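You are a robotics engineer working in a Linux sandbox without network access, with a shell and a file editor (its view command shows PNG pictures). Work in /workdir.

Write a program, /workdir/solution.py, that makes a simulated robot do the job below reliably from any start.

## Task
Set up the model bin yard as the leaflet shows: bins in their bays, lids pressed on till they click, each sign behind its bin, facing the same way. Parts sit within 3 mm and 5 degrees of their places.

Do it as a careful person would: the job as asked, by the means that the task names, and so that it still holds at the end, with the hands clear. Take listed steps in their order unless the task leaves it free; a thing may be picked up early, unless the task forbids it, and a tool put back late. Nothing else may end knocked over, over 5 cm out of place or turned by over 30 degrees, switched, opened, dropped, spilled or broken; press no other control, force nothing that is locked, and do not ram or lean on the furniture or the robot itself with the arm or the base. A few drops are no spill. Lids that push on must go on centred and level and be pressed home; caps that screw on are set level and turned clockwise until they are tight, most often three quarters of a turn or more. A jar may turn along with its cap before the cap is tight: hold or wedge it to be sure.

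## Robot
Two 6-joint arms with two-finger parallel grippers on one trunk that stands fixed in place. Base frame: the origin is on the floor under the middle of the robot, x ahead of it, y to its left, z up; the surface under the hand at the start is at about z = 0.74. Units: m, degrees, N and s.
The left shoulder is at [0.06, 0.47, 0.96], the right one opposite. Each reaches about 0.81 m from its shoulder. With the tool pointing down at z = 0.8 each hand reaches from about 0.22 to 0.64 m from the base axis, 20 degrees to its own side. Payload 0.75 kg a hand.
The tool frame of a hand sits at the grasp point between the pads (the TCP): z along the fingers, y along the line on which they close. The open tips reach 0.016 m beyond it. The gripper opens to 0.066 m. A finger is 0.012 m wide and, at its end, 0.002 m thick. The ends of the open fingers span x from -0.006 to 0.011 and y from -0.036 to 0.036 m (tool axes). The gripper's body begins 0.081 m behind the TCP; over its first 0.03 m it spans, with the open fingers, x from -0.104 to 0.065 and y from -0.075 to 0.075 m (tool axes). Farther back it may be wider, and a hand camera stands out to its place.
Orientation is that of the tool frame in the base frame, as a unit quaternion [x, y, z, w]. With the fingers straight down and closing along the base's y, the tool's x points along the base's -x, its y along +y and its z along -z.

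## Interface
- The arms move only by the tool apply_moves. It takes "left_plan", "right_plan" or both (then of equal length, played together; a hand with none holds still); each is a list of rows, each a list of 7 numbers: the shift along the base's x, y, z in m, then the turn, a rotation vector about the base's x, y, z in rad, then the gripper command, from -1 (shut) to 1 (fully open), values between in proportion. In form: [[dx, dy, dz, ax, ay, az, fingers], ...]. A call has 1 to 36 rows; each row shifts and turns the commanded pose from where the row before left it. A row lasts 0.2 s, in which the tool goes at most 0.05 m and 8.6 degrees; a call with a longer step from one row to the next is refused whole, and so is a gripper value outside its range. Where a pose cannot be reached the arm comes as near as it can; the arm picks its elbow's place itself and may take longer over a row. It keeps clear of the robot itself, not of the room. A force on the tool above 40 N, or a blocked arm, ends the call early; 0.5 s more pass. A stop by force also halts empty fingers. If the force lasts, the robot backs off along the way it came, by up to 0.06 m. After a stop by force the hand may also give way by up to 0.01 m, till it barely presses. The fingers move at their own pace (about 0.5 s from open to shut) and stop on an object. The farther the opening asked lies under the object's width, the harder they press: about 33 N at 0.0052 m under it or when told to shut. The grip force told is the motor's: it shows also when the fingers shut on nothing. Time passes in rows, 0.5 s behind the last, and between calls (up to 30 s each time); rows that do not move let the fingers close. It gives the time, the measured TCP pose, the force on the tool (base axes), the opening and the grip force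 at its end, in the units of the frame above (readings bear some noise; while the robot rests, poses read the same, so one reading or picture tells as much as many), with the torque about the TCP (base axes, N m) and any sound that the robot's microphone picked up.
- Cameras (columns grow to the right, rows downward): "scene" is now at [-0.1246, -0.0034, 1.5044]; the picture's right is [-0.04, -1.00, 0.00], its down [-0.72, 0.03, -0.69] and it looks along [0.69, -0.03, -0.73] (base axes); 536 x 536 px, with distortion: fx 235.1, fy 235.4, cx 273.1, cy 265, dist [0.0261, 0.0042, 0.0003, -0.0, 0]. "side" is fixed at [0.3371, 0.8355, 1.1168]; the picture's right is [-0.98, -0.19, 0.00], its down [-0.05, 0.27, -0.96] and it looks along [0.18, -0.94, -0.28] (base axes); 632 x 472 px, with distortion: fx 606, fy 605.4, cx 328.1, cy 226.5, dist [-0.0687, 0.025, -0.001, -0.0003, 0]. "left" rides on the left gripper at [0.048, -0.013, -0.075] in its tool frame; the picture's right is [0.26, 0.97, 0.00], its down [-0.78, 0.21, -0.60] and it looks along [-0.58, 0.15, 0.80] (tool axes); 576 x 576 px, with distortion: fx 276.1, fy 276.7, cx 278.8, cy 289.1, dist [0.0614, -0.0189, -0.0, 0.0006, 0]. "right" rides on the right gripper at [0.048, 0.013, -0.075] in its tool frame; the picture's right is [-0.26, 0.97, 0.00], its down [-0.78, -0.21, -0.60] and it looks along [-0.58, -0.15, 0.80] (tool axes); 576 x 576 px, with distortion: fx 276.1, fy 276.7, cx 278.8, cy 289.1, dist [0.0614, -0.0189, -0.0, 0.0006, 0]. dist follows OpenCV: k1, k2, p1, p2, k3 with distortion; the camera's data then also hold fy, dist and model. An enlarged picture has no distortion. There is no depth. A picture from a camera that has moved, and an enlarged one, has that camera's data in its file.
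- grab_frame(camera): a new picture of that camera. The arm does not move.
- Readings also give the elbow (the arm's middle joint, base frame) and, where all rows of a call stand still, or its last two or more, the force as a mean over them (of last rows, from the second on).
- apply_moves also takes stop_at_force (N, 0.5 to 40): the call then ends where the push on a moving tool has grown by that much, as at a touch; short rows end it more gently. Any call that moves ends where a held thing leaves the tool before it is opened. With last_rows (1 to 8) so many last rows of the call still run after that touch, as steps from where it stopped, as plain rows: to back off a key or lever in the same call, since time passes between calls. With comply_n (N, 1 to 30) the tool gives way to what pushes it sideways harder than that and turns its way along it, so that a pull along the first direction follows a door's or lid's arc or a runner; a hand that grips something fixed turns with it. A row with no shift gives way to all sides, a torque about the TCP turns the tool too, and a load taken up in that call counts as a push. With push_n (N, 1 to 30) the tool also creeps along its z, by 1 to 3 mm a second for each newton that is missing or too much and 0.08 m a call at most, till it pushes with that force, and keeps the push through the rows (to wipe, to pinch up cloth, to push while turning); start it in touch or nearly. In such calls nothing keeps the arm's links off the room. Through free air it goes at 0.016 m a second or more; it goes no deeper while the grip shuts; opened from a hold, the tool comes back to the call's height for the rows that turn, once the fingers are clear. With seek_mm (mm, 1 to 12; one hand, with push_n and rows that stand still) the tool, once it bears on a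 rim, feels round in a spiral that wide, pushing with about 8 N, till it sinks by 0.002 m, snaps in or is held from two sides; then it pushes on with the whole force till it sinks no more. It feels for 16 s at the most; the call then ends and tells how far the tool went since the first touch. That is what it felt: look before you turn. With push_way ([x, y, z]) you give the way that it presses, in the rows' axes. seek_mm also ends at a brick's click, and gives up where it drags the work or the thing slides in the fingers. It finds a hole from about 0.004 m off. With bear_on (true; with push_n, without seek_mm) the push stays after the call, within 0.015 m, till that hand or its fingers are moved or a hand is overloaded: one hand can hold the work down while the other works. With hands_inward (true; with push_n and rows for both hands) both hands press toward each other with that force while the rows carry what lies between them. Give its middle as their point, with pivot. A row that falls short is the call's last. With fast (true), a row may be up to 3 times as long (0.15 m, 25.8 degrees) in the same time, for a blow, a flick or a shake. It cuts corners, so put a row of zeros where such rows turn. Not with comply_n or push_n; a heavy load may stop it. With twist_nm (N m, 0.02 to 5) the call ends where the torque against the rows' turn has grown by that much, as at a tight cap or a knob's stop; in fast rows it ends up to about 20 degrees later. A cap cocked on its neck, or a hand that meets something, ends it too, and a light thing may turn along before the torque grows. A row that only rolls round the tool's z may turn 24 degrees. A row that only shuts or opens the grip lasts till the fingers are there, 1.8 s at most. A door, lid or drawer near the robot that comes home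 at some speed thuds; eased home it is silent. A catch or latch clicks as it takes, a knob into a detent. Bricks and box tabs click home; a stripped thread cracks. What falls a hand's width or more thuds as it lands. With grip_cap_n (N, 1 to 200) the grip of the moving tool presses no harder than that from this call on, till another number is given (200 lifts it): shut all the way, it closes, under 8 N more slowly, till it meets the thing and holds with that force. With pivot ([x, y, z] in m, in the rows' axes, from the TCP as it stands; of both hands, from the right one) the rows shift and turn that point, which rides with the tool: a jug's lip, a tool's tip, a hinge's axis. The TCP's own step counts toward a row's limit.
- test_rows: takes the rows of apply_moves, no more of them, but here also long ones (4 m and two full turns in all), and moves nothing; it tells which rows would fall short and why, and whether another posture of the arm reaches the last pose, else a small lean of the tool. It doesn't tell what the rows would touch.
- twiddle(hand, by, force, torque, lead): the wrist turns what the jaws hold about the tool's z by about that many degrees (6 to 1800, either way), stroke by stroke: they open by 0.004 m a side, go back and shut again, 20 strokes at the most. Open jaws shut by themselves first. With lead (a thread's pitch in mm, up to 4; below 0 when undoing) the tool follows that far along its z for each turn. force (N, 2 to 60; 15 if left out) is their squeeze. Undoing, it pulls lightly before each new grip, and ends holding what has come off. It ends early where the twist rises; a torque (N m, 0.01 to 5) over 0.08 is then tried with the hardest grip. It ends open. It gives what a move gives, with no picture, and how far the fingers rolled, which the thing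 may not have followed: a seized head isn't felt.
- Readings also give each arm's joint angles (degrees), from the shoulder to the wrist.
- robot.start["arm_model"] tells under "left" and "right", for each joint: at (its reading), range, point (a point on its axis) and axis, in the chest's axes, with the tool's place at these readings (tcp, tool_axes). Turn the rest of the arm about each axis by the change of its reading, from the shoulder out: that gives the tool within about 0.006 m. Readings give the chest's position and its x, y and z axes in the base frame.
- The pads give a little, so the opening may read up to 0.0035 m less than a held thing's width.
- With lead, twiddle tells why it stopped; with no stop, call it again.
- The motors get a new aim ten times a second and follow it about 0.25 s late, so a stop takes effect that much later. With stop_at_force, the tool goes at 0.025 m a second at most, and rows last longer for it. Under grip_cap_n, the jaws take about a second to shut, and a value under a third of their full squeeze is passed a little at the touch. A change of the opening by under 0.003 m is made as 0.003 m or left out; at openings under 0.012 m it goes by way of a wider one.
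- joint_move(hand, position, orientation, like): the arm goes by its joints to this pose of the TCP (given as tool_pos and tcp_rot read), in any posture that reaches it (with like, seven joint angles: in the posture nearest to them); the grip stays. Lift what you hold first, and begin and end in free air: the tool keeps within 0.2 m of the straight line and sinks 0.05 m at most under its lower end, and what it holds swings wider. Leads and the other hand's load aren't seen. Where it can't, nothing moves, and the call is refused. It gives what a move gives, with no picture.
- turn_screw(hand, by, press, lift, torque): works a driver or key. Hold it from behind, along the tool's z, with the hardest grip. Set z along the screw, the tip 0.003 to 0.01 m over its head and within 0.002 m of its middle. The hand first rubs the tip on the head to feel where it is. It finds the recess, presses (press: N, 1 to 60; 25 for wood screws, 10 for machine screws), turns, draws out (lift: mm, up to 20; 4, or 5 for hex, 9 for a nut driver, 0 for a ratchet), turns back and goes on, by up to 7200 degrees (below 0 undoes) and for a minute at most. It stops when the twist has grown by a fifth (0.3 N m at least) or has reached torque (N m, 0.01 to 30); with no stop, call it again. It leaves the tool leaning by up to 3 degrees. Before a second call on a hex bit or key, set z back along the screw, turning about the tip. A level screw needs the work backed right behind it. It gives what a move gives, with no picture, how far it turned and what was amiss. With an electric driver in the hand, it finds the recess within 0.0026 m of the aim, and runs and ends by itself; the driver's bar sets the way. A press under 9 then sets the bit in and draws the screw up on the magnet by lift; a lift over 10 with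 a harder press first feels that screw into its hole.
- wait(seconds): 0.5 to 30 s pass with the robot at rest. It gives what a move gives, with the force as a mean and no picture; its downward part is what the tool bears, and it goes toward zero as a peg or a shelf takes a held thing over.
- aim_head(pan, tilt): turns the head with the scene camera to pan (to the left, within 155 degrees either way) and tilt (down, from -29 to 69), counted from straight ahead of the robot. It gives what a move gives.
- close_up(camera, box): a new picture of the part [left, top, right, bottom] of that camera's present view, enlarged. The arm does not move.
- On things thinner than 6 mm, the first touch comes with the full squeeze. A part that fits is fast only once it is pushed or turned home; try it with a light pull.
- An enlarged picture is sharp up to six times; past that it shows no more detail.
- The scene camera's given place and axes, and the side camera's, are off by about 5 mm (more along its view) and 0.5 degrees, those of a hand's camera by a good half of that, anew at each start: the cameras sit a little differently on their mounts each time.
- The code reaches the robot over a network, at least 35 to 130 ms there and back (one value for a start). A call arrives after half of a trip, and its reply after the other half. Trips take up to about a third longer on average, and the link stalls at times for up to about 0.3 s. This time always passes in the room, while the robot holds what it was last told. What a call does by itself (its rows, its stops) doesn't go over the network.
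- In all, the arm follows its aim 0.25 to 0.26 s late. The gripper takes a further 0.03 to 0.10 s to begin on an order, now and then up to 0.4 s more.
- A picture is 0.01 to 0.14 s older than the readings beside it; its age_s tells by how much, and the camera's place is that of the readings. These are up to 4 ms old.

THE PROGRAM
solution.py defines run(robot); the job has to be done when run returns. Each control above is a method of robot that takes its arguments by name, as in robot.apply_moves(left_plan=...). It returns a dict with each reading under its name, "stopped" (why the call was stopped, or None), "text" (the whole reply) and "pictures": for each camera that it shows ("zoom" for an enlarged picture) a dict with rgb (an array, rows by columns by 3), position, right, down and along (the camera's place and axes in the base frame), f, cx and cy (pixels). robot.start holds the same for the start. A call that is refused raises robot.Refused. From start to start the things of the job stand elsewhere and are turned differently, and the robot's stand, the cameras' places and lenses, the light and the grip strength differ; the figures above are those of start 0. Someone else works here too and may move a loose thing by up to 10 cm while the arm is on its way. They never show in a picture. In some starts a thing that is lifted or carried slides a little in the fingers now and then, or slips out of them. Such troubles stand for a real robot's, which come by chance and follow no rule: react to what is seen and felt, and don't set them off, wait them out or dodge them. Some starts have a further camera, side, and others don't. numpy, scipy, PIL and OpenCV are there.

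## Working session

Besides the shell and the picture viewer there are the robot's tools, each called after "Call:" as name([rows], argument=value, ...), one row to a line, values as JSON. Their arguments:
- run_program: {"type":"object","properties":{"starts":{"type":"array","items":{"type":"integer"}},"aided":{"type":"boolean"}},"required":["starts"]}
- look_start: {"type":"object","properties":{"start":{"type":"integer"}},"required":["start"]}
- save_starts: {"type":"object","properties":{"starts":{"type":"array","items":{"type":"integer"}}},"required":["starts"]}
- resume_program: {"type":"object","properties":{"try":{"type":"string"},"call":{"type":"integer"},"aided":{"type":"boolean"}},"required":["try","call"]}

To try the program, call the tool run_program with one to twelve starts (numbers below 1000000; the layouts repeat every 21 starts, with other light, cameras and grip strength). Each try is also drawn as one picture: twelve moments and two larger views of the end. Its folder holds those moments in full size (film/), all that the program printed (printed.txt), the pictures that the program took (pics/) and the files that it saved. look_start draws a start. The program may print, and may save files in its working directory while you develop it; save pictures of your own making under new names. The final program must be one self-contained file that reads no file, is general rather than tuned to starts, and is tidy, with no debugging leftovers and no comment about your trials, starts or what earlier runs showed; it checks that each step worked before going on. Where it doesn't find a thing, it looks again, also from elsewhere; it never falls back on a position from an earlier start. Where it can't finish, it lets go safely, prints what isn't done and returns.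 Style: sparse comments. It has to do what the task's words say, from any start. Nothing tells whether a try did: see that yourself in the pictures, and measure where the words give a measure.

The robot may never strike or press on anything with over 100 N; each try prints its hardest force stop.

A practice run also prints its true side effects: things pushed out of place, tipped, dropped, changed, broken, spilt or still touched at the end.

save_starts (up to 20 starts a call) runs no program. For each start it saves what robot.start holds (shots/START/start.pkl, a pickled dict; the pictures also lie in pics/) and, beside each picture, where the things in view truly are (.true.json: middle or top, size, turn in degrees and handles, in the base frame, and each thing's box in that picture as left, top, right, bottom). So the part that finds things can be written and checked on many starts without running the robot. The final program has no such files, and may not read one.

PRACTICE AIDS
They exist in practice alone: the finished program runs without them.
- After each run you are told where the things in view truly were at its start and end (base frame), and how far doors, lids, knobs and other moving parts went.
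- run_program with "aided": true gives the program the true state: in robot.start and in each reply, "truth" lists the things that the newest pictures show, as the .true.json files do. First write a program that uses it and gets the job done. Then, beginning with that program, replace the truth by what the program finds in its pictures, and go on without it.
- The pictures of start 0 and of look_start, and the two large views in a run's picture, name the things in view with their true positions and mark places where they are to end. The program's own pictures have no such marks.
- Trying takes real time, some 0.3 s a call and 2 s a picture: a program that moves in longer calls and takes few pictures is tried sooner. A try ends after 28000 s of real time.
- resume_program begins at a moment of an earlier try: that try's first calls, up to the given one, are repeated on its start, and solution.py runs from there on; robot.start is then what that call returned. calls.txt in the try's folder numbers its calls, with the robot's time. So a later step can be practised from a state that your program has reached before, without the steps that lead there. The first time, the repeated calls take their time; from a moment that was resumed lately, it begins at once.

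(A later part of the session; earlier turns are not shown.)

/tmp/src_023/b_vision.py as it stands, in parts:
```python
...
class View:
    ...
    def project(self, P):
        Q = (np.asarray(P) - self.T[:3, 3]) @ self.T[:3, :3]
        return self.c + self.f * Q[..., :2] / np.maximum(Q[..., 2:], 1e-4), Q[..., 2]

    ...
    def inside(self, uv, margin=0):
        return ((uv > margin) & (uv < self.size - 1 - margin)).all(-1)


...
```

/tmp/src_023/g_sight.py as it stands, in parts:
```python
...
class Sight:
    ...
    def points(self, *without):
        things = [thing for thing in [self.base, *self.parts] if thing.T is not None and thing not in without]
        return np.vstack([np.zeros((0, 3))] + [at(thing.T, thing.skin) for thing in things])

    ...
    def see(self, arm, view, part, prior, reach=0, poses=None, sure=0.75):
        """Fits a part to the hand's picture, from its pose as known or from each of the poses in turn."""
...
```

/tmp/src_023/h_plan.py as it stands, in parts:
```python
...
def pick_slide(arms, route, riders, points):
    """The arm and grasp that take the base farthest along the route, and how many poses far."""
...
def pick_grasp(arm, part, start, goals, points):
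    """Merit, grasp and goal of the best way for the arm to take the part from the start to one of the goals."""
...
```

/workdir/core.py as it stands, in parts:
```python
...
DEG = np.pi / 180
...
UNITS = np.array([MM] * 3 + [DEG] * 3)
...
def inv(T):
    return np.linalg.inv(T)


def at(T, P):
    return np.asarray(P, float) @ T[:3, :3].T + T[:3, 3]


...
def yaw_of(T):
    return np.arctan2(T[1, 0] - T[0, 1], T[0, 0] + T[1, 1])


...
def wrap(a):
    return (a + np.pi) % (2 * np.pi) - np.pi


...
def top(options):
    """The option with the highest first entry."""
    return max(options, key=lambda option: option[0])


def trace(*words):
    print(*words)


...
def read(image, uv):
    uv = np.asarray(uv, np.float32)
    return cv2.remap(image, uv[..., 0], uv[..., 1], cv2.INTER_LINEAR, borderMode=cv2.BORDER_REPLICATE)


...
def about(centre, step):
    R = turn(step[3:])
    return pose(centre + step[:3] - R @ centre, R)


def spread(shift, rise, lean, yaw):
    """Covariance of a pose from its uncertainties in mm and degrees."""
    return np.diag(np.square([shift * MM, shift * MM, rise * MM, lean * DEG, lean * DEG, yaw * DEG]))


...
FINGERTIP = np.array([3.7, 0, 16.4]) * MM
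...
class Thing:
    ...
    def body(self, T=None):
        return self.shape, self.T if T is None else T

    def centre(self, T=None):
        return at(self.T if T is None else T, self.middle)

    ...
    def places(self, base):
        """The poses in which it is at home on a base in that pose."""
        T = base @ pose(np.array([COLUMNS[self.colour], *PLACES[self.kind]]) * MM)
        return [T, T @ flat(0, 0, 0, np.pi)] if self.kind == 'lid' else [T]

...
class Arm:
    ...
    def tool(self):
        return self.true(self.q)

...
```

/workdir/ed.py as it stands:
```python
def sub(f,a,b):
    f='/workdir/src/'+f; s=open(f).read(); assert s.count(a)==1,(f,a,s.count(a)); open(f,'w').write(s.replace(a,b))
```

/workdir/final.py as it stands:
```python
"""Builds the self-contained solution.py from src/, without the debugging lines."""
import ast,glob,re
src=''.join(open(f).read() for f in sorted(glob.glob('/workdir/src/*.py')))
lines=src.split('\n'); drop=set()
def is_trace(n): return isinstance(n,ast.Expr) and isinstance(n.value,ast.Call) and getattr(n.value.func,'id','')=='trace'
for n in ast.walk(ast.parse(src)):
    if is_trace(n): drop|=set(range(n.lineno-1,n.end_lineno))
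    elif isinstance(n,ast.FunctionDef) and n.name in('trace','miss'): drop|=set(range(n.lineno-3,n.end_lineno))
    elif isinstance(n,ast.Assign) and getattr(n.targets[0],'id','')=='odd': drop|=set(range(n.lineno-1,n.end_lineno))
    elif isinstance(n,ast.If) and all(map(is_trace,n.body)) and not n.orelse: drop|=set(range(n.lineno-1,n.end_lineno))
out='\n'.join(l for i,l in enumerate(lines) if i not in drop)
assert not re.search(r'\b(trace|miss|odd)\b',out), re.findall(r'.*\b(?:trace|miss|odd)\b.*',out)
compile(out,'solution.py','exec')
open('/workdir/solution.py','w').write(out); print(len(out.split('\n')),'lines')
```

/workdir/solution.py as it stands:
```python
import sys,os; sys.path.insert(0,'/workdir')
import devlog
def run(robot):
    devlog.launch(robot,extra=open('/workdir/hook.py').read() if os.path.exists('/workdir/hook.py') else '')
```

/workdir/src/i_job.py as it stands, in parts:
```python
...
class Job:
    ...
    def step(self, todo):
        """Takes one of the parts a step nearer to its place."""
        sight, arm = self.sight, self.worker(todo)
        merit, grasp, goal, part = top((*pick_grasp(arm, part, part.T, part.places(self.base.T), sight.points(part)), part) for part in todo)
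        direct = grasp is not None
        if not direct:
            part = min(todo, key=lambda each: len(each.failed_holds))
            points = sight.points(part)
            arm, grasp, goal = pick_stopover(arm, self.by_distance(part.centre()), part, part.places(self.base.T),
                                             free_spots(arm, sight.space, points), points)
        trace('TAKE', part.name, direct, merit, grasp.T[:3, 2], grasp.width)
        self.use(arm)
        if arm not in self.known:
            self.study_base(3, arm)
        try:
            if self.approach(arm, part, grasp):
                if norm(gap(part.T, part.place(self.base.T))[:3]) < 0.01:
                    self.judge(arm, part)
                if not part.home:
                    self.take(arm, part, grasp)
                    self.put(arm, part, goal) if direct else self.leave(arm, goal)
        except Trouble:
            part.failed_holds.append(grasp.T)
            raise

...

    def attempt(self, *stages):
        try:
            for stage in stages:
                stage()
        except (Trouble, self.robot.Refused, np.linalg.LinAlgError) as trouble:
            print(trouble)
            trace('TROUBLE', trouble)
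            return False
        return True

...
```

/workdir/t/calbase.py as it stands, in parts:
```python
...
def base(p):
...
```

```bash
cd /workdir && ./py - <<'EOF'
from ed import sub
sub('i_job.py', """    def attempt(self, *stages):
        try:
            for stage in stages:
                stage()
        except (Trouble, self.robot.Refused, np.linalg.LinAlgError) as trouble:
            print(trouble)
            trace('TROUBLE', trouble)
""", """    def attempt(self, *stages):
        \"\"\"Runs the stages in turn; False if anything goes wrong in one of them.\"\"\"
        try:
            for stage in stages:
                stage()
        except Exception as trouble:
            print(trouble)
            trace('TROUBLE', trouble, '' if isinstance(trouble, Trouble) else 'CRASH ' + __import__('traceback').format_exc()[-900:])
""")
EOF
./py build.py; ./py final.py; cat > t/lint.py <<'EOF'
import ast,re,collections
src=open('/workdir/solution.py').read(); tree=ast.parse(src)
words=collections.Counter(re.findall(r'[A-Za-z_]\w*',re.sub(r'#.*|""".*?"""','',src)))
for n in ast.walk(tree):
    if isinstance(n,(ast.FunctionDef,ast.ClassDef)) and words[n.name]<2 and n.name not in('run',): print('unused def',n.name)
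    if isinstance(n,ast.FunctionDef):
        st={x.id for x in ast.walk(n) if isinstance(x,ast.Name) and isinstance(x.ctx,ast.Store)}|{a.arg for a in n.args.args}
        ld={x.id for x in ast.walk(n) if isinstance(x,ast.Name) and isinstance(x.ctx,ast.Load)}
        u=st-ld-{'_'}
        if u: print('unused in',n.name,u)
st={x.attr for x in ast.walk(tree) if isinstance(x,ast.Attribute) and isinstance(x.ctx,ast.Store)}
ld={x.attr for x in ast.walk(tree) if isinstance(x,ast.Attribute) and isinstance(x.ctx,ast.Load)}
print('attrs',st-ld)
for n in tree.body:
    if isinstance(n,ast.Assign):
        for x in ast.walk(n.targets[0]):
            if isinstance(x,ast.Name) and words[x.id]<2: print('unused global',x.id)
print('long',[(i+1,len(l)) for i,l in enumerate(src.split('\n')) if len(l)>130])
print('blank runs',len(re.findall(r'\n{4,}',src)))
EOF
./py t/lint.py; grep -n '#' solution.py | grep -v -- '-----'
```

```text
1782 lines
unused in leeway {'self'}
unused in lookouts {'self'}
unused in let_go {'self'}
unused in lower {'self'}
unused in press {'self'}
unused in step {'merit'}
unused in attempt {'self'}
attrs {'t'}
unused global UNITS
long [(1142, 131), (1148, 131), (1195, 134), (1253, 134), (1536, 134), (1696, 141)]
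blank runs 0
96:# corners of the stretch of table that is searched, and of its white middle
99:# hue range in degrees and least saturation
102:# least brightness, as a share of the table's
397:        # points on one edge err together
460:# Each part has its origin under its middle, x to the right and y to the back, as the leaflet shows it.
463:# how deep a part sinks in from the rim, and its y and z on the base then
466:# how far aside, how far up and how leaning a part that sits in its place may look
468:# a bin enters a little too far back: its wheels roll it into the bay
546:# the ways down, in its own frame, with which a thing can lie on the table; standing comes first
608:# how far each joint's aim runs ahead before the joint follows
610:# likely size of an arm's errors: joint offsets, its stand's place and turn, its hand's place and turn
866:    # deep shade tells little about the colour
1024:        # what was partly hidden shows better once the things before it are known
1192:    # the steep tilts serve to right what has fallen over
1205:    # the more the hand tilts, the lower it has to hold a sign to keep the foot in view
1408:# where the base has to stand for an arm to work on it
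1439:    # looking about
1481:    # gripping
1524:    # moving the base
1552:            # with part of its weight taken off the table, the base follows the hand
1573:    # placing a part
1678:    # the order of work
```

```bash
cd /workdir && for n in 1142 1148 1195 1253 1536 1696; do sed -n ${n}p solution.py; done; grep -n 'self\.t\b' solution.py; grep -n 'UNITS =' -r src
```

```text
                if view.inside(view.project(other.centre())[0], 30) and self.see(arm, view, other, spread(6, 2, 0.5, 3), 40) < 0.5:
        poses = [about(at(tool, FINGERTIP), np.r_[0, 0, 0, tool[:3, 1] * angle * DEG]) @ part.T for angle in (0, -10, 10, -22, 22)]
        across = [Grasp((0, 0, 57 - max(0, abs(tilt) - 35) / 8), heading, tilt, lean, 6, 47, 66, abs(tilt - 10) / 8 + abs(lean) / 1.5)
        return ids[np.abs(axes[0] - T[0, 3]).argmin(), np.abs(axes[1] - T[1, 3]).argmin(), np.abs(wrap(axes[2] - yaw_of(T))).argmin()]
            arm, grasp, count = pick_slide(self.arms, route, at(inv(base.T), sight.points(base, *loose)), sight.points(base, *riders))
        merit, grasp, goal, part = top((*pick_grasp(arm, part, part.T, part.places(self.base.T), sight.points(part)), part) for part in todo)
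317:        self.body, self.a, self.b, self.t, self.kind = body[keep], a[keep], b[keep], t[keep], kind[keep]
src/a_geom.py:14:UNITS = np.array([MM] * 3 + [DEG] * 3)
```

```bash
cd /workdir && ./py - <<'EOF'
from ed import sub
sub('g_sight.py', """                if view.inside(view.project(other.centre())[0], 30) and self.see(arm, view, other, spread(6, 2, 0.5, 3), 40) < 0.5:
                    other.T = before
""", """                shown = view.inside(view.project(other.centre())[0], 30)
                if shown and self.see(arm, view, other, spread(6, 2, 0.5, 3), 40) < 0.5:
                    other.T = before
""")
sub('g_sight.py', """        poses = [about(at(tool, FINGERTIP), np.r_[0, 0, 0, tool[:3, 1] * angle * DEG]) @ part.T for angle in (0, -10, 10, -22, 22)]
""", """        tip = at(tool, FINGERTIP)
        poses = [about(tip, np.r_[0, 0, 0, tool[:3, 1] * angle * DEG]) @ part.T for angle in (0, -10, 10, -22, 22)]
""")
sub('h_plan.py', """heading, tilt, lean, 6, 47, 66, abs(tilt - 10) / 8 + abs(lean) / 1.5)
""", """heading, tilt, lean, 6, 47, 66,
                        abs(tilt - 10) / 8 + abs(lean) / 1.5)
""")
sub('h_plan.py', """        return ids[np.abs(axes[0] - T[0, 3]).argmin(), np.abs(axes[1] - T[1, 3]).argmin(), np.abs(wrap(axes[2] - yaw_of(T))).argmin()]
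""", """        offs = axes[0] - T[0, 3], axes[1] - T[1, 3], wrap(axes[2] - yaw_of(T))
        return ids[tuple(np.abs(off).argmin() for off in offs)]
""")
sub('i_job.py', """            arm, grasp, count = pick_slide(self.arms, route, at(inv(base.T), sight.points(base, *loose)), sight.points(base, *riders))
""", """            carried = at(inv(base.T), sight.points(base, *loose))
            arm, grasp, count = pick_slide(self.arms, route, carried, sight.points(base, *riders))
""")
sub('i_job.py', """        merit, grasp, goal, part = top((*pick_grasp(arm, part, part.T, part.places(self.base.T), sight.points(part)), part) for part in todo)
""", """        ways = [(*pick_grasp(arm, part, part.T, part.places(self.base.T), sight.points(part)), part) for part in todo]
        _, grasp, goal, part = top(ways)
""")
sub('i_job.py', "direct, merit, grasp", "direct, top(ways)[0], grasp")
sub('b_vision.py', "self.body, self.a, self.b, self.t, self.kind = body[keep], a[keep], b[keep], t[keep], kind[keep]", "self.body, self.a, self.b, self.kind = body[keep], a[keep], b[keep], kind[keep]")
s=open('final.py').read()
s=s.replace("getattr(n.targets[0],'id','')=='odd'","getattr(n.targets[0],'id','') in('odd','UNITS')").replace("(trace|miss|odd)","(trace|miss|odd|UNITS)").replace("(?:trace|miss|odd)","(?:trace|miss|odd|UNITS)")
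open('final.py','w').write(s)
EOF
grep -n '\.t\b' dbg.py | head; ./py build.py; ./py final.py; ./py t/lint.py | grep -v "'self'"; sed -n 1,22p solution.py; sed -n 78,100p solution.py; grep -n -A32 'def send' solution.py
```

```text
1787 lines
attrs set()
long []
blank runs 0
"""Sets up the model bin yard: bins into their bays, lids pressed on, signs behind them."""
import itertools

import cv2
import numpy as np
from scipy.sparse import csr_matrix
from scipy.sparse.csgraph import dijkstra
from scipy.spatial import ConvexHull
from scipy.spatial.transform import Rotation

MM = 0.001
DEG = np.pi / 180
UP = np.array([0.0, 0.0, 1.0])


# ---------------------------------------------------------------- poses

def turn(vector):
    return cv2.Rodrigues(np.asarray(vector, float))[0]


def turn_of(R):

def wrap(a):
    return (a + np.pi) % (2 * np.pi) - np.pi


def norm(v):
    return float(np.linalg.norm(v))


def top(options):
    """The option with the highest first entry."""
    return max(options, key=lambda option: option[0])


# ---------------------------------------------------------------- pictures

TABLE, BOARD = 0.74, 0.748
# corners of the stretch of table that is searched, and of its white middle
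FIELD = np.array([[0.15, -0.68], [0.95, 0.68]])
WHITE_TOP = np.array([[0.25, -0.55], [0.7, 0.33]])
# hue range in degrees and least saturation
TINTS = {'red': (-14, 11, 0.55), 'yellow': (39, 60, 0.64), 'green': (80, 155, 0.45),
         'blue': (212, 245, 0.45), 'brown': (11, 27, 0.42)}
687:    def send(self, postures, short=True, **options):
688-        """Moves the joints' aims as the postures differ from the present one; False if something stopped that."""
689-        before = self.q
690-        poses = [self.forward(q) for q in [before, *postures]]
691-        steps = []
692-        for A, B in zip(poses, poses[1:]):
693-            step = gap(A, B)
694-            n = int(max(norm(step[:3]) / 0.048, norm(step[3:]) / (8.3 * DEG))) + 1
695-            steps += [step / n] * n
696-        for first in range(0, len(steps), 36):
697-            rows = [[*map(float, step), self.fingers] for step in steps[first:first + 36]]
698-            reply = self.robot.apply_moves(**{self.side + '_plan': rows}, **options)
699-            self.note(reply)
700-            self.heard += str(reply.get('heard', ''))
701-            if reply['stopped']:
702-                break
703-        if short:
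704-            self.slack = np.clip(self.slack + postures[-1] - self.q, -PLAY - 0.08 * DEG, PLAY + 0.08 * DEG)
705-        else:
706-            for step in np.diff([before, *postures], axis=0):
707-                self.slack = np.clip(self.slack + step, -PLAY, PLAY)
708-        self.ahead = self.ahead + postures[-1] - self.q
709-        if reply['stopped']:
710-            self.slack, self.ahead = np.zeros(6), np.zeros(6)
711-        if self.held and (self.width < self.held_width - 6 * MM or 'left the tool' in str(reply['stopped'])):
712-            lost, self.held = self.held, None
713-            lost.T = self.tool @ self.in_hand if lost.kind != 'base' else lost.T
714-            raise Trouble(f'the {lost.name} slipped out')
715-        return not reply['stopped']
716-
717-    def line(self, goals, stride=0.03, start=None):
718-        """Postures that take the tool on straight lines through the goals."""
719-        postures = []
```

Call:
run_program(starts=[200,201,202,203,204,205,206,207])

```text
start 200: the program ran to its end; ended at 556 s after 385 calls; force stops 0; side effects: none; picture: runs/025_start200/film.png
truly, at the start (base frame, m): bin yard base middle [0.518, -0.029, 0.76], turned -21.0 degrees; blue model bin middle [0.628, 0.34, 0.786], turned -72.0 degrees; apple core sign middle [0.69, -0.302, 0.815], turned -90.0 degrees; yellow model bin middle [0.517, 0.317, 0.786], turned -160.0 degrees; cracked cup sign middle [0.63, -0.402, 0.815], turned -90.0 degrees; red model bin middle [0.642, 0.234, 0.786], turned 15.0 degrees; light bulb sign middle [0.63, -0.302, 0.815], turned -90.0 degrees; green model bin middle [0.539, 0.212, 0.786], turned -90.0 degrees; bottle sign middle [0.69, -0.402, 0.815], turned -90.0 degrees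; blue bin lid middle [0.486, -0.402, 0.76], turned -90.0 degrees; yellow bin lid middle [0.573, -0.402, 0.76], turned -90.0 degrees; red bin lid middle [0.486, -0.302, 0.76], turned -90.0 degrees; green bin lid middle [0.571, -0.282, 0.76], turned 80.0 degrees; lid and sign board middle [0.585, -0.352, 0.755], turned -90.0 degrees; model bin board middle [0.58, 0.275, 0.744], turned -80.0 degrees
truly, at the end (base frame, m): bin yard base middle [0.337, -0.14, 0.76], turned -92.0 degrees; blue model bin middle [0.327, -0.016, 0.787], turned -92.0 degrees; apple core sign middle [0.399, -0.019, 0.825], turned -92.0 degrees; yellow model bin middle [0.323, -0.099, 0.787], turned -92.0 degrees; cracked cup sign middle [0.396, -0.101, 0.825], turned -92.0 degrees; red model bin middle [0.321, -0.181, 0.787], turned -92.0 degrees; light bulb sign middle [0.393, -0.183, 0.825], turned -92.0 degrees; green model bin middle [0.318, -0.263, 0.787], turned -92.0 degrees; bottle sign middle [0.391, -0.265, 0.825], turned -92.0 degrees; blue bin lid middle [0.323, -0.016, 0.833], turned -92.0 degrees; yellow bin lid middle [0.319, -0.099, 0.833], turned -91.0 degrees; red bin lid middle [0.317, -0.181, 0.833], turned -92.0 degrees; green bin lid middle [0.314, -0.263, 0.833], turned 89.0 degrees; green two-by-four brick middle [0.451, 0.7, 0.752], turned 91.0 degrees; blue two-by-two brick middle [0.511, 0.683, 0.752], turned -92.0 degrees; lid and sign board middle [0.584, -0.352, 0.755], turned -90.0 degrees
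The bin yard is set up.

start 201: the program ran to its end; ended at 645 s after 439 calls; force stops 0; side effects: none; picture: runs/025_start201/film.png
truly, at the start (base frame, m): bin yard base middle [0.493, -0.067, 0.76], turned -163.0 degrees; blue model bin middle [0.665, 0.337, 0.786], turned -87.0 degrees; apple core sign middle [0.69, -0.302, 0.815], turned -90.0 degrees; yellow model bin middle [0.545, 0.369, 0.786], turned -179.0 degrees; cracked cup sign middle [0.63, -0.402, 0.815], turned -90.0 degrees; red model bin middle [0.635, 0.246, 0.786], turned -125.0 degrees; light bulb sign middle [0.63, -0.302, 0.815], turned -90.0 degrees; green model bin middle [0.546, 0.236, 0.786], turned -105.0 degrees; bottle sign middle [0.69, -0.402, 0.815], turned -90.0 degrees; blue bin lid middle [0.486, -0.402, 0.76], turned -90.0 degrees; yellow bin lid middle [0.573, -0.402, 0.76], turned -90.0 degrees; red bin lid middle [0.486, -0.302, 0.76], turned -90.0 degrees; green bin lid middle [0.573, -0.302, 0.76], turned -90.0 degrees; lid and sign board middle [0.585, -0.352, 0.755], turned -90.0 degrees; orange t-shirt middle [0.675, -0.616, 0.768], its own corners (two of the hem, then the upper outer ends) [[0.738, -0.634, 0.742], [0.709, -0.547, 0.742], [0.679, -0.52, 0.741], [0.719, -0.698, 0.741]], the middle of its top edge [0.575, -0.595, 0.742], 20% lying open; model bin board middle [0.601, 0.287, 0.744], turned -95.0 degrees
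truly, at the end (base frame, m): bin yard base middle [0.336, -0.145, 0.76], turned -91.0 degrees; blue model bin middle [0.326, -0.021, 0.787], turned -91.0 degrees; apple core sign middle [0.398, -0.023, 0.825], turned -91.0 degrees; yellow model bin middle [0.323, -0.104, 0.787], turned -91.0 degrees; cracked cup sign middle [0.395, -0.106, 0.825], turned -92.0 degrees; red model bin middle [0.322, -0.185, 0.787], turned -91.0 degrees; light bulb sign middle [0.393, -0.188, 0.825], turned -91.0 degrees; green model bin middle [0.319, -0.267, 0.787], turned -91.0 degrees; bottle sign middle [0.391, -0.269, 0.825], turned -92.0 degrees; blue bin lid middle [0.322, -0.021, 0.833], turned -92.0 degrees; yellow bin lid middle [0.319, -0.104, 0.833], turned -91.0 degrees; red bin lid middle [0.318, -0.185, 0.833], turned -92.0 degrees; green bin lid middle [0.315, -0.267, 0.833], turned -91.0 degrees; green two-by-four brick middle [0.451, 0.7, 0.752], turned 91.0 degrees; blue two-by-two brick middle [0.511, 0.683, 0.752], turned -92.0 degrees; lid and sign board middle [0.583, -0.352, 0.755], turned -90.0 degrees
the green bin is not where it was
The bin yard is set up.

start 202: the program ran to its end; ended at 659 s after 458 calls; force stops 0; side effects: none; picture: runs/025_start202/film.png
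truly, at the start (base frame, m): bin yard base middle [0.512, 0.038, 0.76], turned -5.0 degrees; blue model bin middle [0.623, 0.339, 0.786], turned -73.0 degrees; apple core sign middle [0.69, -0.302, 0.815], turned -90.0 degrees; yellow model bin middle [0.512, 0.318, 0.786], turned -161.0 degrees; cracked cup sign middle [0.63, -0.402, 0.815], turned -90.0 degrees; red model bin middle [0.645, 0.242, 0.786], turned 23.0 degrees; light bulb sign middle [0.63, -0.302, 0.815], turned -90.0 degrees; green model bin middle [0.522, 0.201, 0.786], turned 59.0 degrees; bottle sign middle [0.69, -0.402, 0.815], turned -90.0 degrees; blue bin lid middle [0.486, -0.402, 0.76], turned -90.0 degrees; yellow bin lid middle [0.573, -0.402, 0.76], turned -90.0 degrees; red bin lid middle [0.482, -0.291, 0.76], turned 56.0 degrees; green bin lid middle [0.573, -0.302, 0.76], turned -90.0 degrees
truly, at the end (base frame, m): bin yard base middle [0.331, -0.14, 0.76], turned -90.0 degrees; blue model bin middle [0.318, -0.018, 0.787], turned -90.0 degrees; apple core sign middle [0.389, -0.018, 0.825], turned -90.0 degrees; yellow model bin middle [0.316, -0.1, 0.787], turned -90.0 degrees; cracked cup sign middle [0.389, -0.1, 0.825], turned -90.0 degrees; red model bin middle [0.318, -0.181, 0.787], turned -90.0 degrees; light bulb sign middle [0.389, -0.182, 0.825], turned -90.0 degrees; green model bin middle [0.317, -0.264, 0.787], turned -90.0 degrees; bottle sign middle [0.389, -0.263, 0.825], turned -90.0 degrees; blue bin lid middle [0.314, -0.018, 0.833], turned -91.0 degrees; yellow bin lid middle [0.312, -0.1, 0.833], turned -89.0 degrees; red bin lid middle [0.314, -0.181, 0.833], turned 91.0 degrees; green bin lid middle [0.313, -0.264, 0.833], turned -90.0 degrees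; green two-by-four brick middle [0.451, 0.7, 0.752], turned 91.0 degrees; blue two-by-two brick middle [0.511, 0.683, 0.752], turned -92.0 degrees; lid and sign board middle [0.583, -0.352, 0.755], turned -90.0 degrees
The bin yard is set up.

start 203: the program ran to its end; ended at 586 s after 416 calls; force stops 0; side effects: none; picture: runs/025_start203/film.png
truly, at the start (base frame, m): bin yard base middle [0.508, -0.114, 0.76], turned 160.0 degrees; blue model bin middle [0.642, 0.282, 0.786], turned -78.0 degrees; apple core sign middle [0.687, -0.333, 0.815], turned -88.0 degrees; yellow model bin middle [0.529, 0.27, 0.786], turned -166.0 degrees; cracked cup sign middle [0.631, -0.435, 0.815], turned -88.0 degrees; red model bin middle [0.659, 0.19, 0.786], turned 117.0 degrees; light bulb sign middle [0.627, -0.335, 0.815], turned -88.0 degrees; green model bin middle [0.542, 0.155, 0.786], turned 24.0 degrees; bottle sign middle [0.691, -0.433, 0.815], turned -88.0 degrees; blue bin lid middle [0.488, -0.441, 0.76], turned -88.0 degrees; yellow bin lid middle [0.574, -0.437, 0.76], turned -88.0 degrees; red bin lid middle [0.484, -0.341, 0.76], turned -88.0 degrees; green bin lid middle [0.571, -0.338, 0.76], turned -88.0 degrees; lid and sign board middle [0.584, -0.387, 0.755], turned -88.0 degrees; model bin board middle [0.586, 0.223, 0.744], turned -86.0 degrees
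truly, at the end (base frame, m): bin yard base middle [0.337, -0.144, 0.76], turned -92.0 degrees; blue model bin middle [0.329, -0.02, 0.787], turned -92.0 degrees; apple core sign middle [0.4, -0.024, 0.825], turned -92.0 degrees; yellow model bin middle [0.324, -0.101, 0.787], turned -92.0 degrees; cracked cup sign middle [0.397, -0.105, 0.825], turned -92.0 degrees; red model bin middle [0.322, -0.184, 0.787], turned -93.0 degrees; light bulb sign middle [0.394, -0.187, 0.825], turned -93.0 degrees; green model bin middle [0.318, -0.266, 0.787], turned -93.0 degrees; bottle sign middle [0.39, -0.269, 0.825], turned -92.0 degrees; blue bin lid middle [0.325, -0.02, 0.833], turned -94.0 degrees; yellow bin lid middle [0.32, -0.101, 0.833], turned -95.0 degrees; red bin lid middle [0.318, -0.183, 0.833], turned -92.0 degrees; green bin lid middle [0.314, -0.266, 0.833], turned -92.0 degrees; green two-by-four brick middle [0.451, 0.65, 0.752], turned 91.0 degrees; blue two-by-two brick middle [0.511, 0.633, 0.752], turned -92.0 degrees; black two-by-four building plate middle [0.583, 0.619, 0.745], turned -89.0 degrees
The bin yard is set up.

start 204: the program ran to its end; ended at 701 s after 479 calls; force stops 0; side effects: none; picture: runs/025_start204/film.png
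truly, at the start (base frame, m): bin yard base middle [0.515, -0.037, 0.76], turned -99.0 degrees; blue model bin middle [0.65, 0.337, 0.786], turned -81.0 degrees; apple core sign middle [0.69, -0.302, 0.815], turned -90.0 degrees; yellow model bin middle [0.562, 0.344, 0.786], turned 31.0 degrees; cracked cup sign middle [0.63, -0.402, 0.815], turned -90.0 degrees; red model bin middle [0.647, 0.23, 0.786], turned 6.0 degrees; light bulb sign middle [0.63, -0.302, 0.815], turned -90.0 degrees; green model bin middle [0.542, 0.224, 0.786], turned -99.0 degrees; bottle sign middle [0.69, -0.402, 0.815], turned -90.0 degrees; blue bin lid middle [0.486, -0.402, 0.76], turned -90.0 degrees; yellow bin lid middle [0.573, -0.402, 0.76], turned -90.0 degrees; red bin lid middle [0.486, -0.302, 0.76], turned -90.0 degrees; green bin lid middle [0.573, -0.302, 0.76], turned -90.0 degrees; lid and sign board middle [0.585, -0.352, 0.755], turned -90.0 degrees; model bin board middle [0.592, 0.281, 0.744], turned -89.0 degrees
truly, at the end (base frame, m): bin yard base middle [0.335, -0.143, 0.76], turned -91.0 degrees; blue model bin middle [0.323, -0.019, 0.787], turned -92.0 degrees; apple core sign middle [0.396, -0.021, 0.825], turned -91.0 degrees; yellow model bin middle [0.322, -0.102, 0.787], turned -92.0 degrees; cracked cup sign middle [0.393, -0.103, 0.825], turned -92.0 degrees; red model bin middle [0.32, -0.183, 0.787], turned -91.0 degrees; light bulb sign middle [0.392, -0.185, 0.825], turned -91.0 degrees; green model bin middle [0.318, -0.265, 0.787], turned -92.0 degrees; bottle sign middle [0.39, -0.267, 0.825], turned -91.0 degrees; blue bin lid middle [0.319, -0.019, 0.833], turned -92.0 degrees; yellow bin lid middle [0.318, -0.102, 0.833], turned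 -92.0 degrees; red bin lid middle [0.316, -0.183, 0.833], turned -92.0 degrees; green bin lid middle [0.314, -0.265, 0.833], turned -91.0 degrees; green two-by-four brick middle [0.451, 0.7, 0.752], turned 91.0 degrees; blue two-by-two brick middle [0.511, 0.683, 0.752], turned -92.0 degrees; lid and sign board middle [0.583, -0.352, 0.755], turned -90.0 degrees
The bin yard is set up.

start 205: the program ran to its end; ended at 698 s after 502 calls; force stops 0; side effects: none; picture: runs/025_start205/film.png
truly, at the start (base frame, m): bin yard base middle [0.528, 0.046, 0.76], turned -168.0 degrees; blue model bin middle [0.635, 0.415, 0.786], turned 111.0 degrees; apple core sign middle [0.69, -0.202, 0.815], turned -90.0 degrees; yellow model bin middle [0.534, 0.443, 0.786], turned 167.0 degrees; cracked cup sign middle [0.63, -0.302, 0.815], turned -90.0 degrees; red model bin middle [0.595, 0.307, 0.786], turned -18.0 degrees; light bulb sign middle [0.63, -0.202, 0.815], turned -90.0 degrees; green model bin middle [0.476, 0.34, 0.786], turned -67.0 degrees; bottle sign middle [0.69, -0.302, 0.815], turned -90.0 degrees; blue bin lid middle [0.486, -0.302, 0.76], turned -90.0 degrees; yellow bin lid middle [0.572, -0.321, 0.76], turned 68.0 degrees; red bin lid middle [0.472, -0.193, 0.76], turned 50.0 degrees; green bin lid middle [0.573, -0.202, 0.76], turned -90.0 degrees
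truly, at the end (base frame, m): bin yard base middle [0.323, -0.14, 0.76], turned -89.0 degrees; blue model bin middle [0.308, -0.016, 0.787], turned -89.0 degrees; apple core sign middle [0.38, -0.016, 0.825], turned -89.0 degrees; yellow model bin middle [0.31, -0.098, 0.787], turned -89.0 degrees; cracked cup sign middle [0.381, -0.098, 0.825], turned -89.0 degrees; red model bin middle [0.31, -0.18, 0.787], turned -89.0 degrees; light bulb sign middle [0.382, -0.179, 0.825], turned -89.0 degrees; green model bin middle [0.311, -0.263, 0.787], turned -89.0 degrees; bottle sign middle [0.383, -0.262, 0.825], turned -89.0 degrees; blue bin lid middle [0.304, -0.016, 0.833], turned -90.0 degrees; yellow bin lid middle [0.306, -0.098, 0.833], turned 91.0 degrees; red bin lid middle [0.306, -0.18, 0.833], turned 91.0 degrees; green bin lid middle [0.307, -0.263, 0.833], turned -88.0 degrees; model bin board middle [0.564, 0.375, 0.744], turned -113.0 degrees; green two-by-four brick middle [0.451, 0.8, 0.752], turned 91.0 degrees
The bin yard is set up.

start 206: the program ran to its end; ended at 608 s after 451 calls; force stops 1, the hardest at 40 N; side effects: none; picture: runs/025_start206/film.png
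truly, at the start (base frame, m): bin yard base middle [0.521, -0.055, 0.76], turned -8.0 degrees; blue model bin middle [0.616, 0.376, 0.786], turned 153.0 degrees; apple core sign middle [0.69, -0.302, 0.815], turned -90.0 degrees; yellow model bin middle [0.502, 0.32, 0.786], turned -158.0 degrees; cracked cup sign middle [0.63, -0.402, 0.815], turned -90.0 degrees; red model bin middle [0.643, 0.266, 0.786], turned 162.0 degrees; light bulb sign middle [0.63, -0.302, 0.815], turned -90.0 degrees; green model bin middle [0.527, 0.217, 0.786], turned -88.0 degrees; bottle sign middle [0.69, -0.402, 0.815], turned -90.0 degrees; blue bin lid middle [0.487, -0.402, 0.76], turned -90.0 degrees; yellow bin lid middle [0.574, -0.402, 0.76], turned -90.0 degrees; red bin lid middle [0.487, -0.302, 0.76], turned -90.0 degrees; green bin lid middle [0.574, -0.302, 0.76], turned -90.0 degrees; model bin board middle [0.566, 0.282, 0.744], turned -78.0 degrees
truly, at the end (base frame, m): bin yard base middle [0.337, -0.136, 0.76], turned -90.0 degrees; blue model bin middle [0.322, -0.014, 0.787], turned -89.0 degrees; apple core sign middle [0.394, -0.013, 0.825], turned -90.0 degrees; yellow model bin middle [0.323, -0.096, 0.787], turned -91.0 degrees; cracked cup sign middle [0.395, -0.095, 0.825], turned -90.0 degrees; red model bin middle [0.323, -0.177, 0.787], turned -90.0 degrees; light bulb sign middle [0.396, -0.177, 0.825], turned -90.0 degrees; green model bin middle [0.324, -0.259, 0.787], turned -90.0 degrees; bottle sign middle [0.396, -0.259, 0.825], turned -90.0 degrees; blue bin lid middle [0.318, -0.014, 0.833], turned -89.0 degrees; yellow bin lid middle [0.319, -0.096, 0.833], turned -90.0 degrees; red bin lid middle [0.319, -0.177, 0.833], turned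 -90.0 degrees; green bin lid middle [0.32, -0.259, 0.833], turned -89.0 degrees; green two-by-four brick middle [0.451, 0.7, 0.752], turned 91.0 degrees; blue two-by-two brick middle [0.511, 0.683, 0.752], turned -92.0 degrees; lid and sign board middle [0.584, -0.352, 0.755], turned -90.0 degrees
The bin yard is set up.

start 207: the program ran to its end; ended at 610 s after 424 calls; force stops 0; side effects: none; picture: runs/025_start207/film.png
truly, at the start (base frame, m): bin yard base middle [0.559, 0.054, 0.76], turned -81.0 degrees; blue model bin middle [0.624, 0.449, 0.786], turned -71.0 degrees; apple core sign middle [0.69, -0.202, 0.815], turned -90.0 degrees; yellow model bin middle [0.529, 0.425, 0.786], turned 40.0 degrees; cracked cup sign middle [0.63, -0.302, 0.815], turned -90.0 degrees; red model bin middle [0.627, 0.349, 0.786], turned -160.0 degrees; light bulb sign middle [0.63, -0.202, 0.815], turned -90.0 degrees; green model bin middle [0.538, 0.319, 0.786], turned -89.0 degrees; bottle sign middle [0.69, -0.302, 0.815], turned -90.0 degrees; blue bin lid middle [0.487, -0.302, 0.76], turned -90.0 degrees; yellow bin lid middle [0.574, -0.302, 0.76], turned -90.0 degrees; red bin lid middle [0.49, -0.219, 0.76], turned 171.0 degrees; green bin lid middle [0.574, -0.202, 0.76], turned -90.0 degrees
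truly, at the end (base frame, m): bin yard base middle [0.33, -0.139, 0.76], turned -90.0 degrees; blue model bin middle [0.317, -0.016, 0.787], turned -90.0 degrees; apple core sign middle [0.388, -0.016, 0.825], turned -89.0 degrees; yellow model bin middle [0.316, -0.099, 0.787], turned -90.0 degrees; cracked cup sign middle [0.388, -0.098, 0.825], turned -90.0 degrees; red model bin middle [0.317, -0.18, 0.787], turned -90.0 degrees; light bulb sign middle [0.388, -0.18, 0.825], turned -90.0 degrees; green model bin middle [0.317, -0.262, 0.787], turned -90.0 degrees; bottle sign middle [0.388, -0.262, 0.825], turned -90.0 degrees; blue bin lid middle [0.313, -0.016, 0.833], turned -90.0 degrees; yellow bin lid middle [0.312, -0.099, 0.833], turned -90.0 degrees; red bin lid middle [0.313, -0.18, 0.833], turned 91.0 degrees; green bin lid middle [0.313, -0.262, 0.833], turned -89.0 degrees; model bin board middle [0.577, 0.383, 0.744], turned -79.0 degrees
The bin yard is set up.
```

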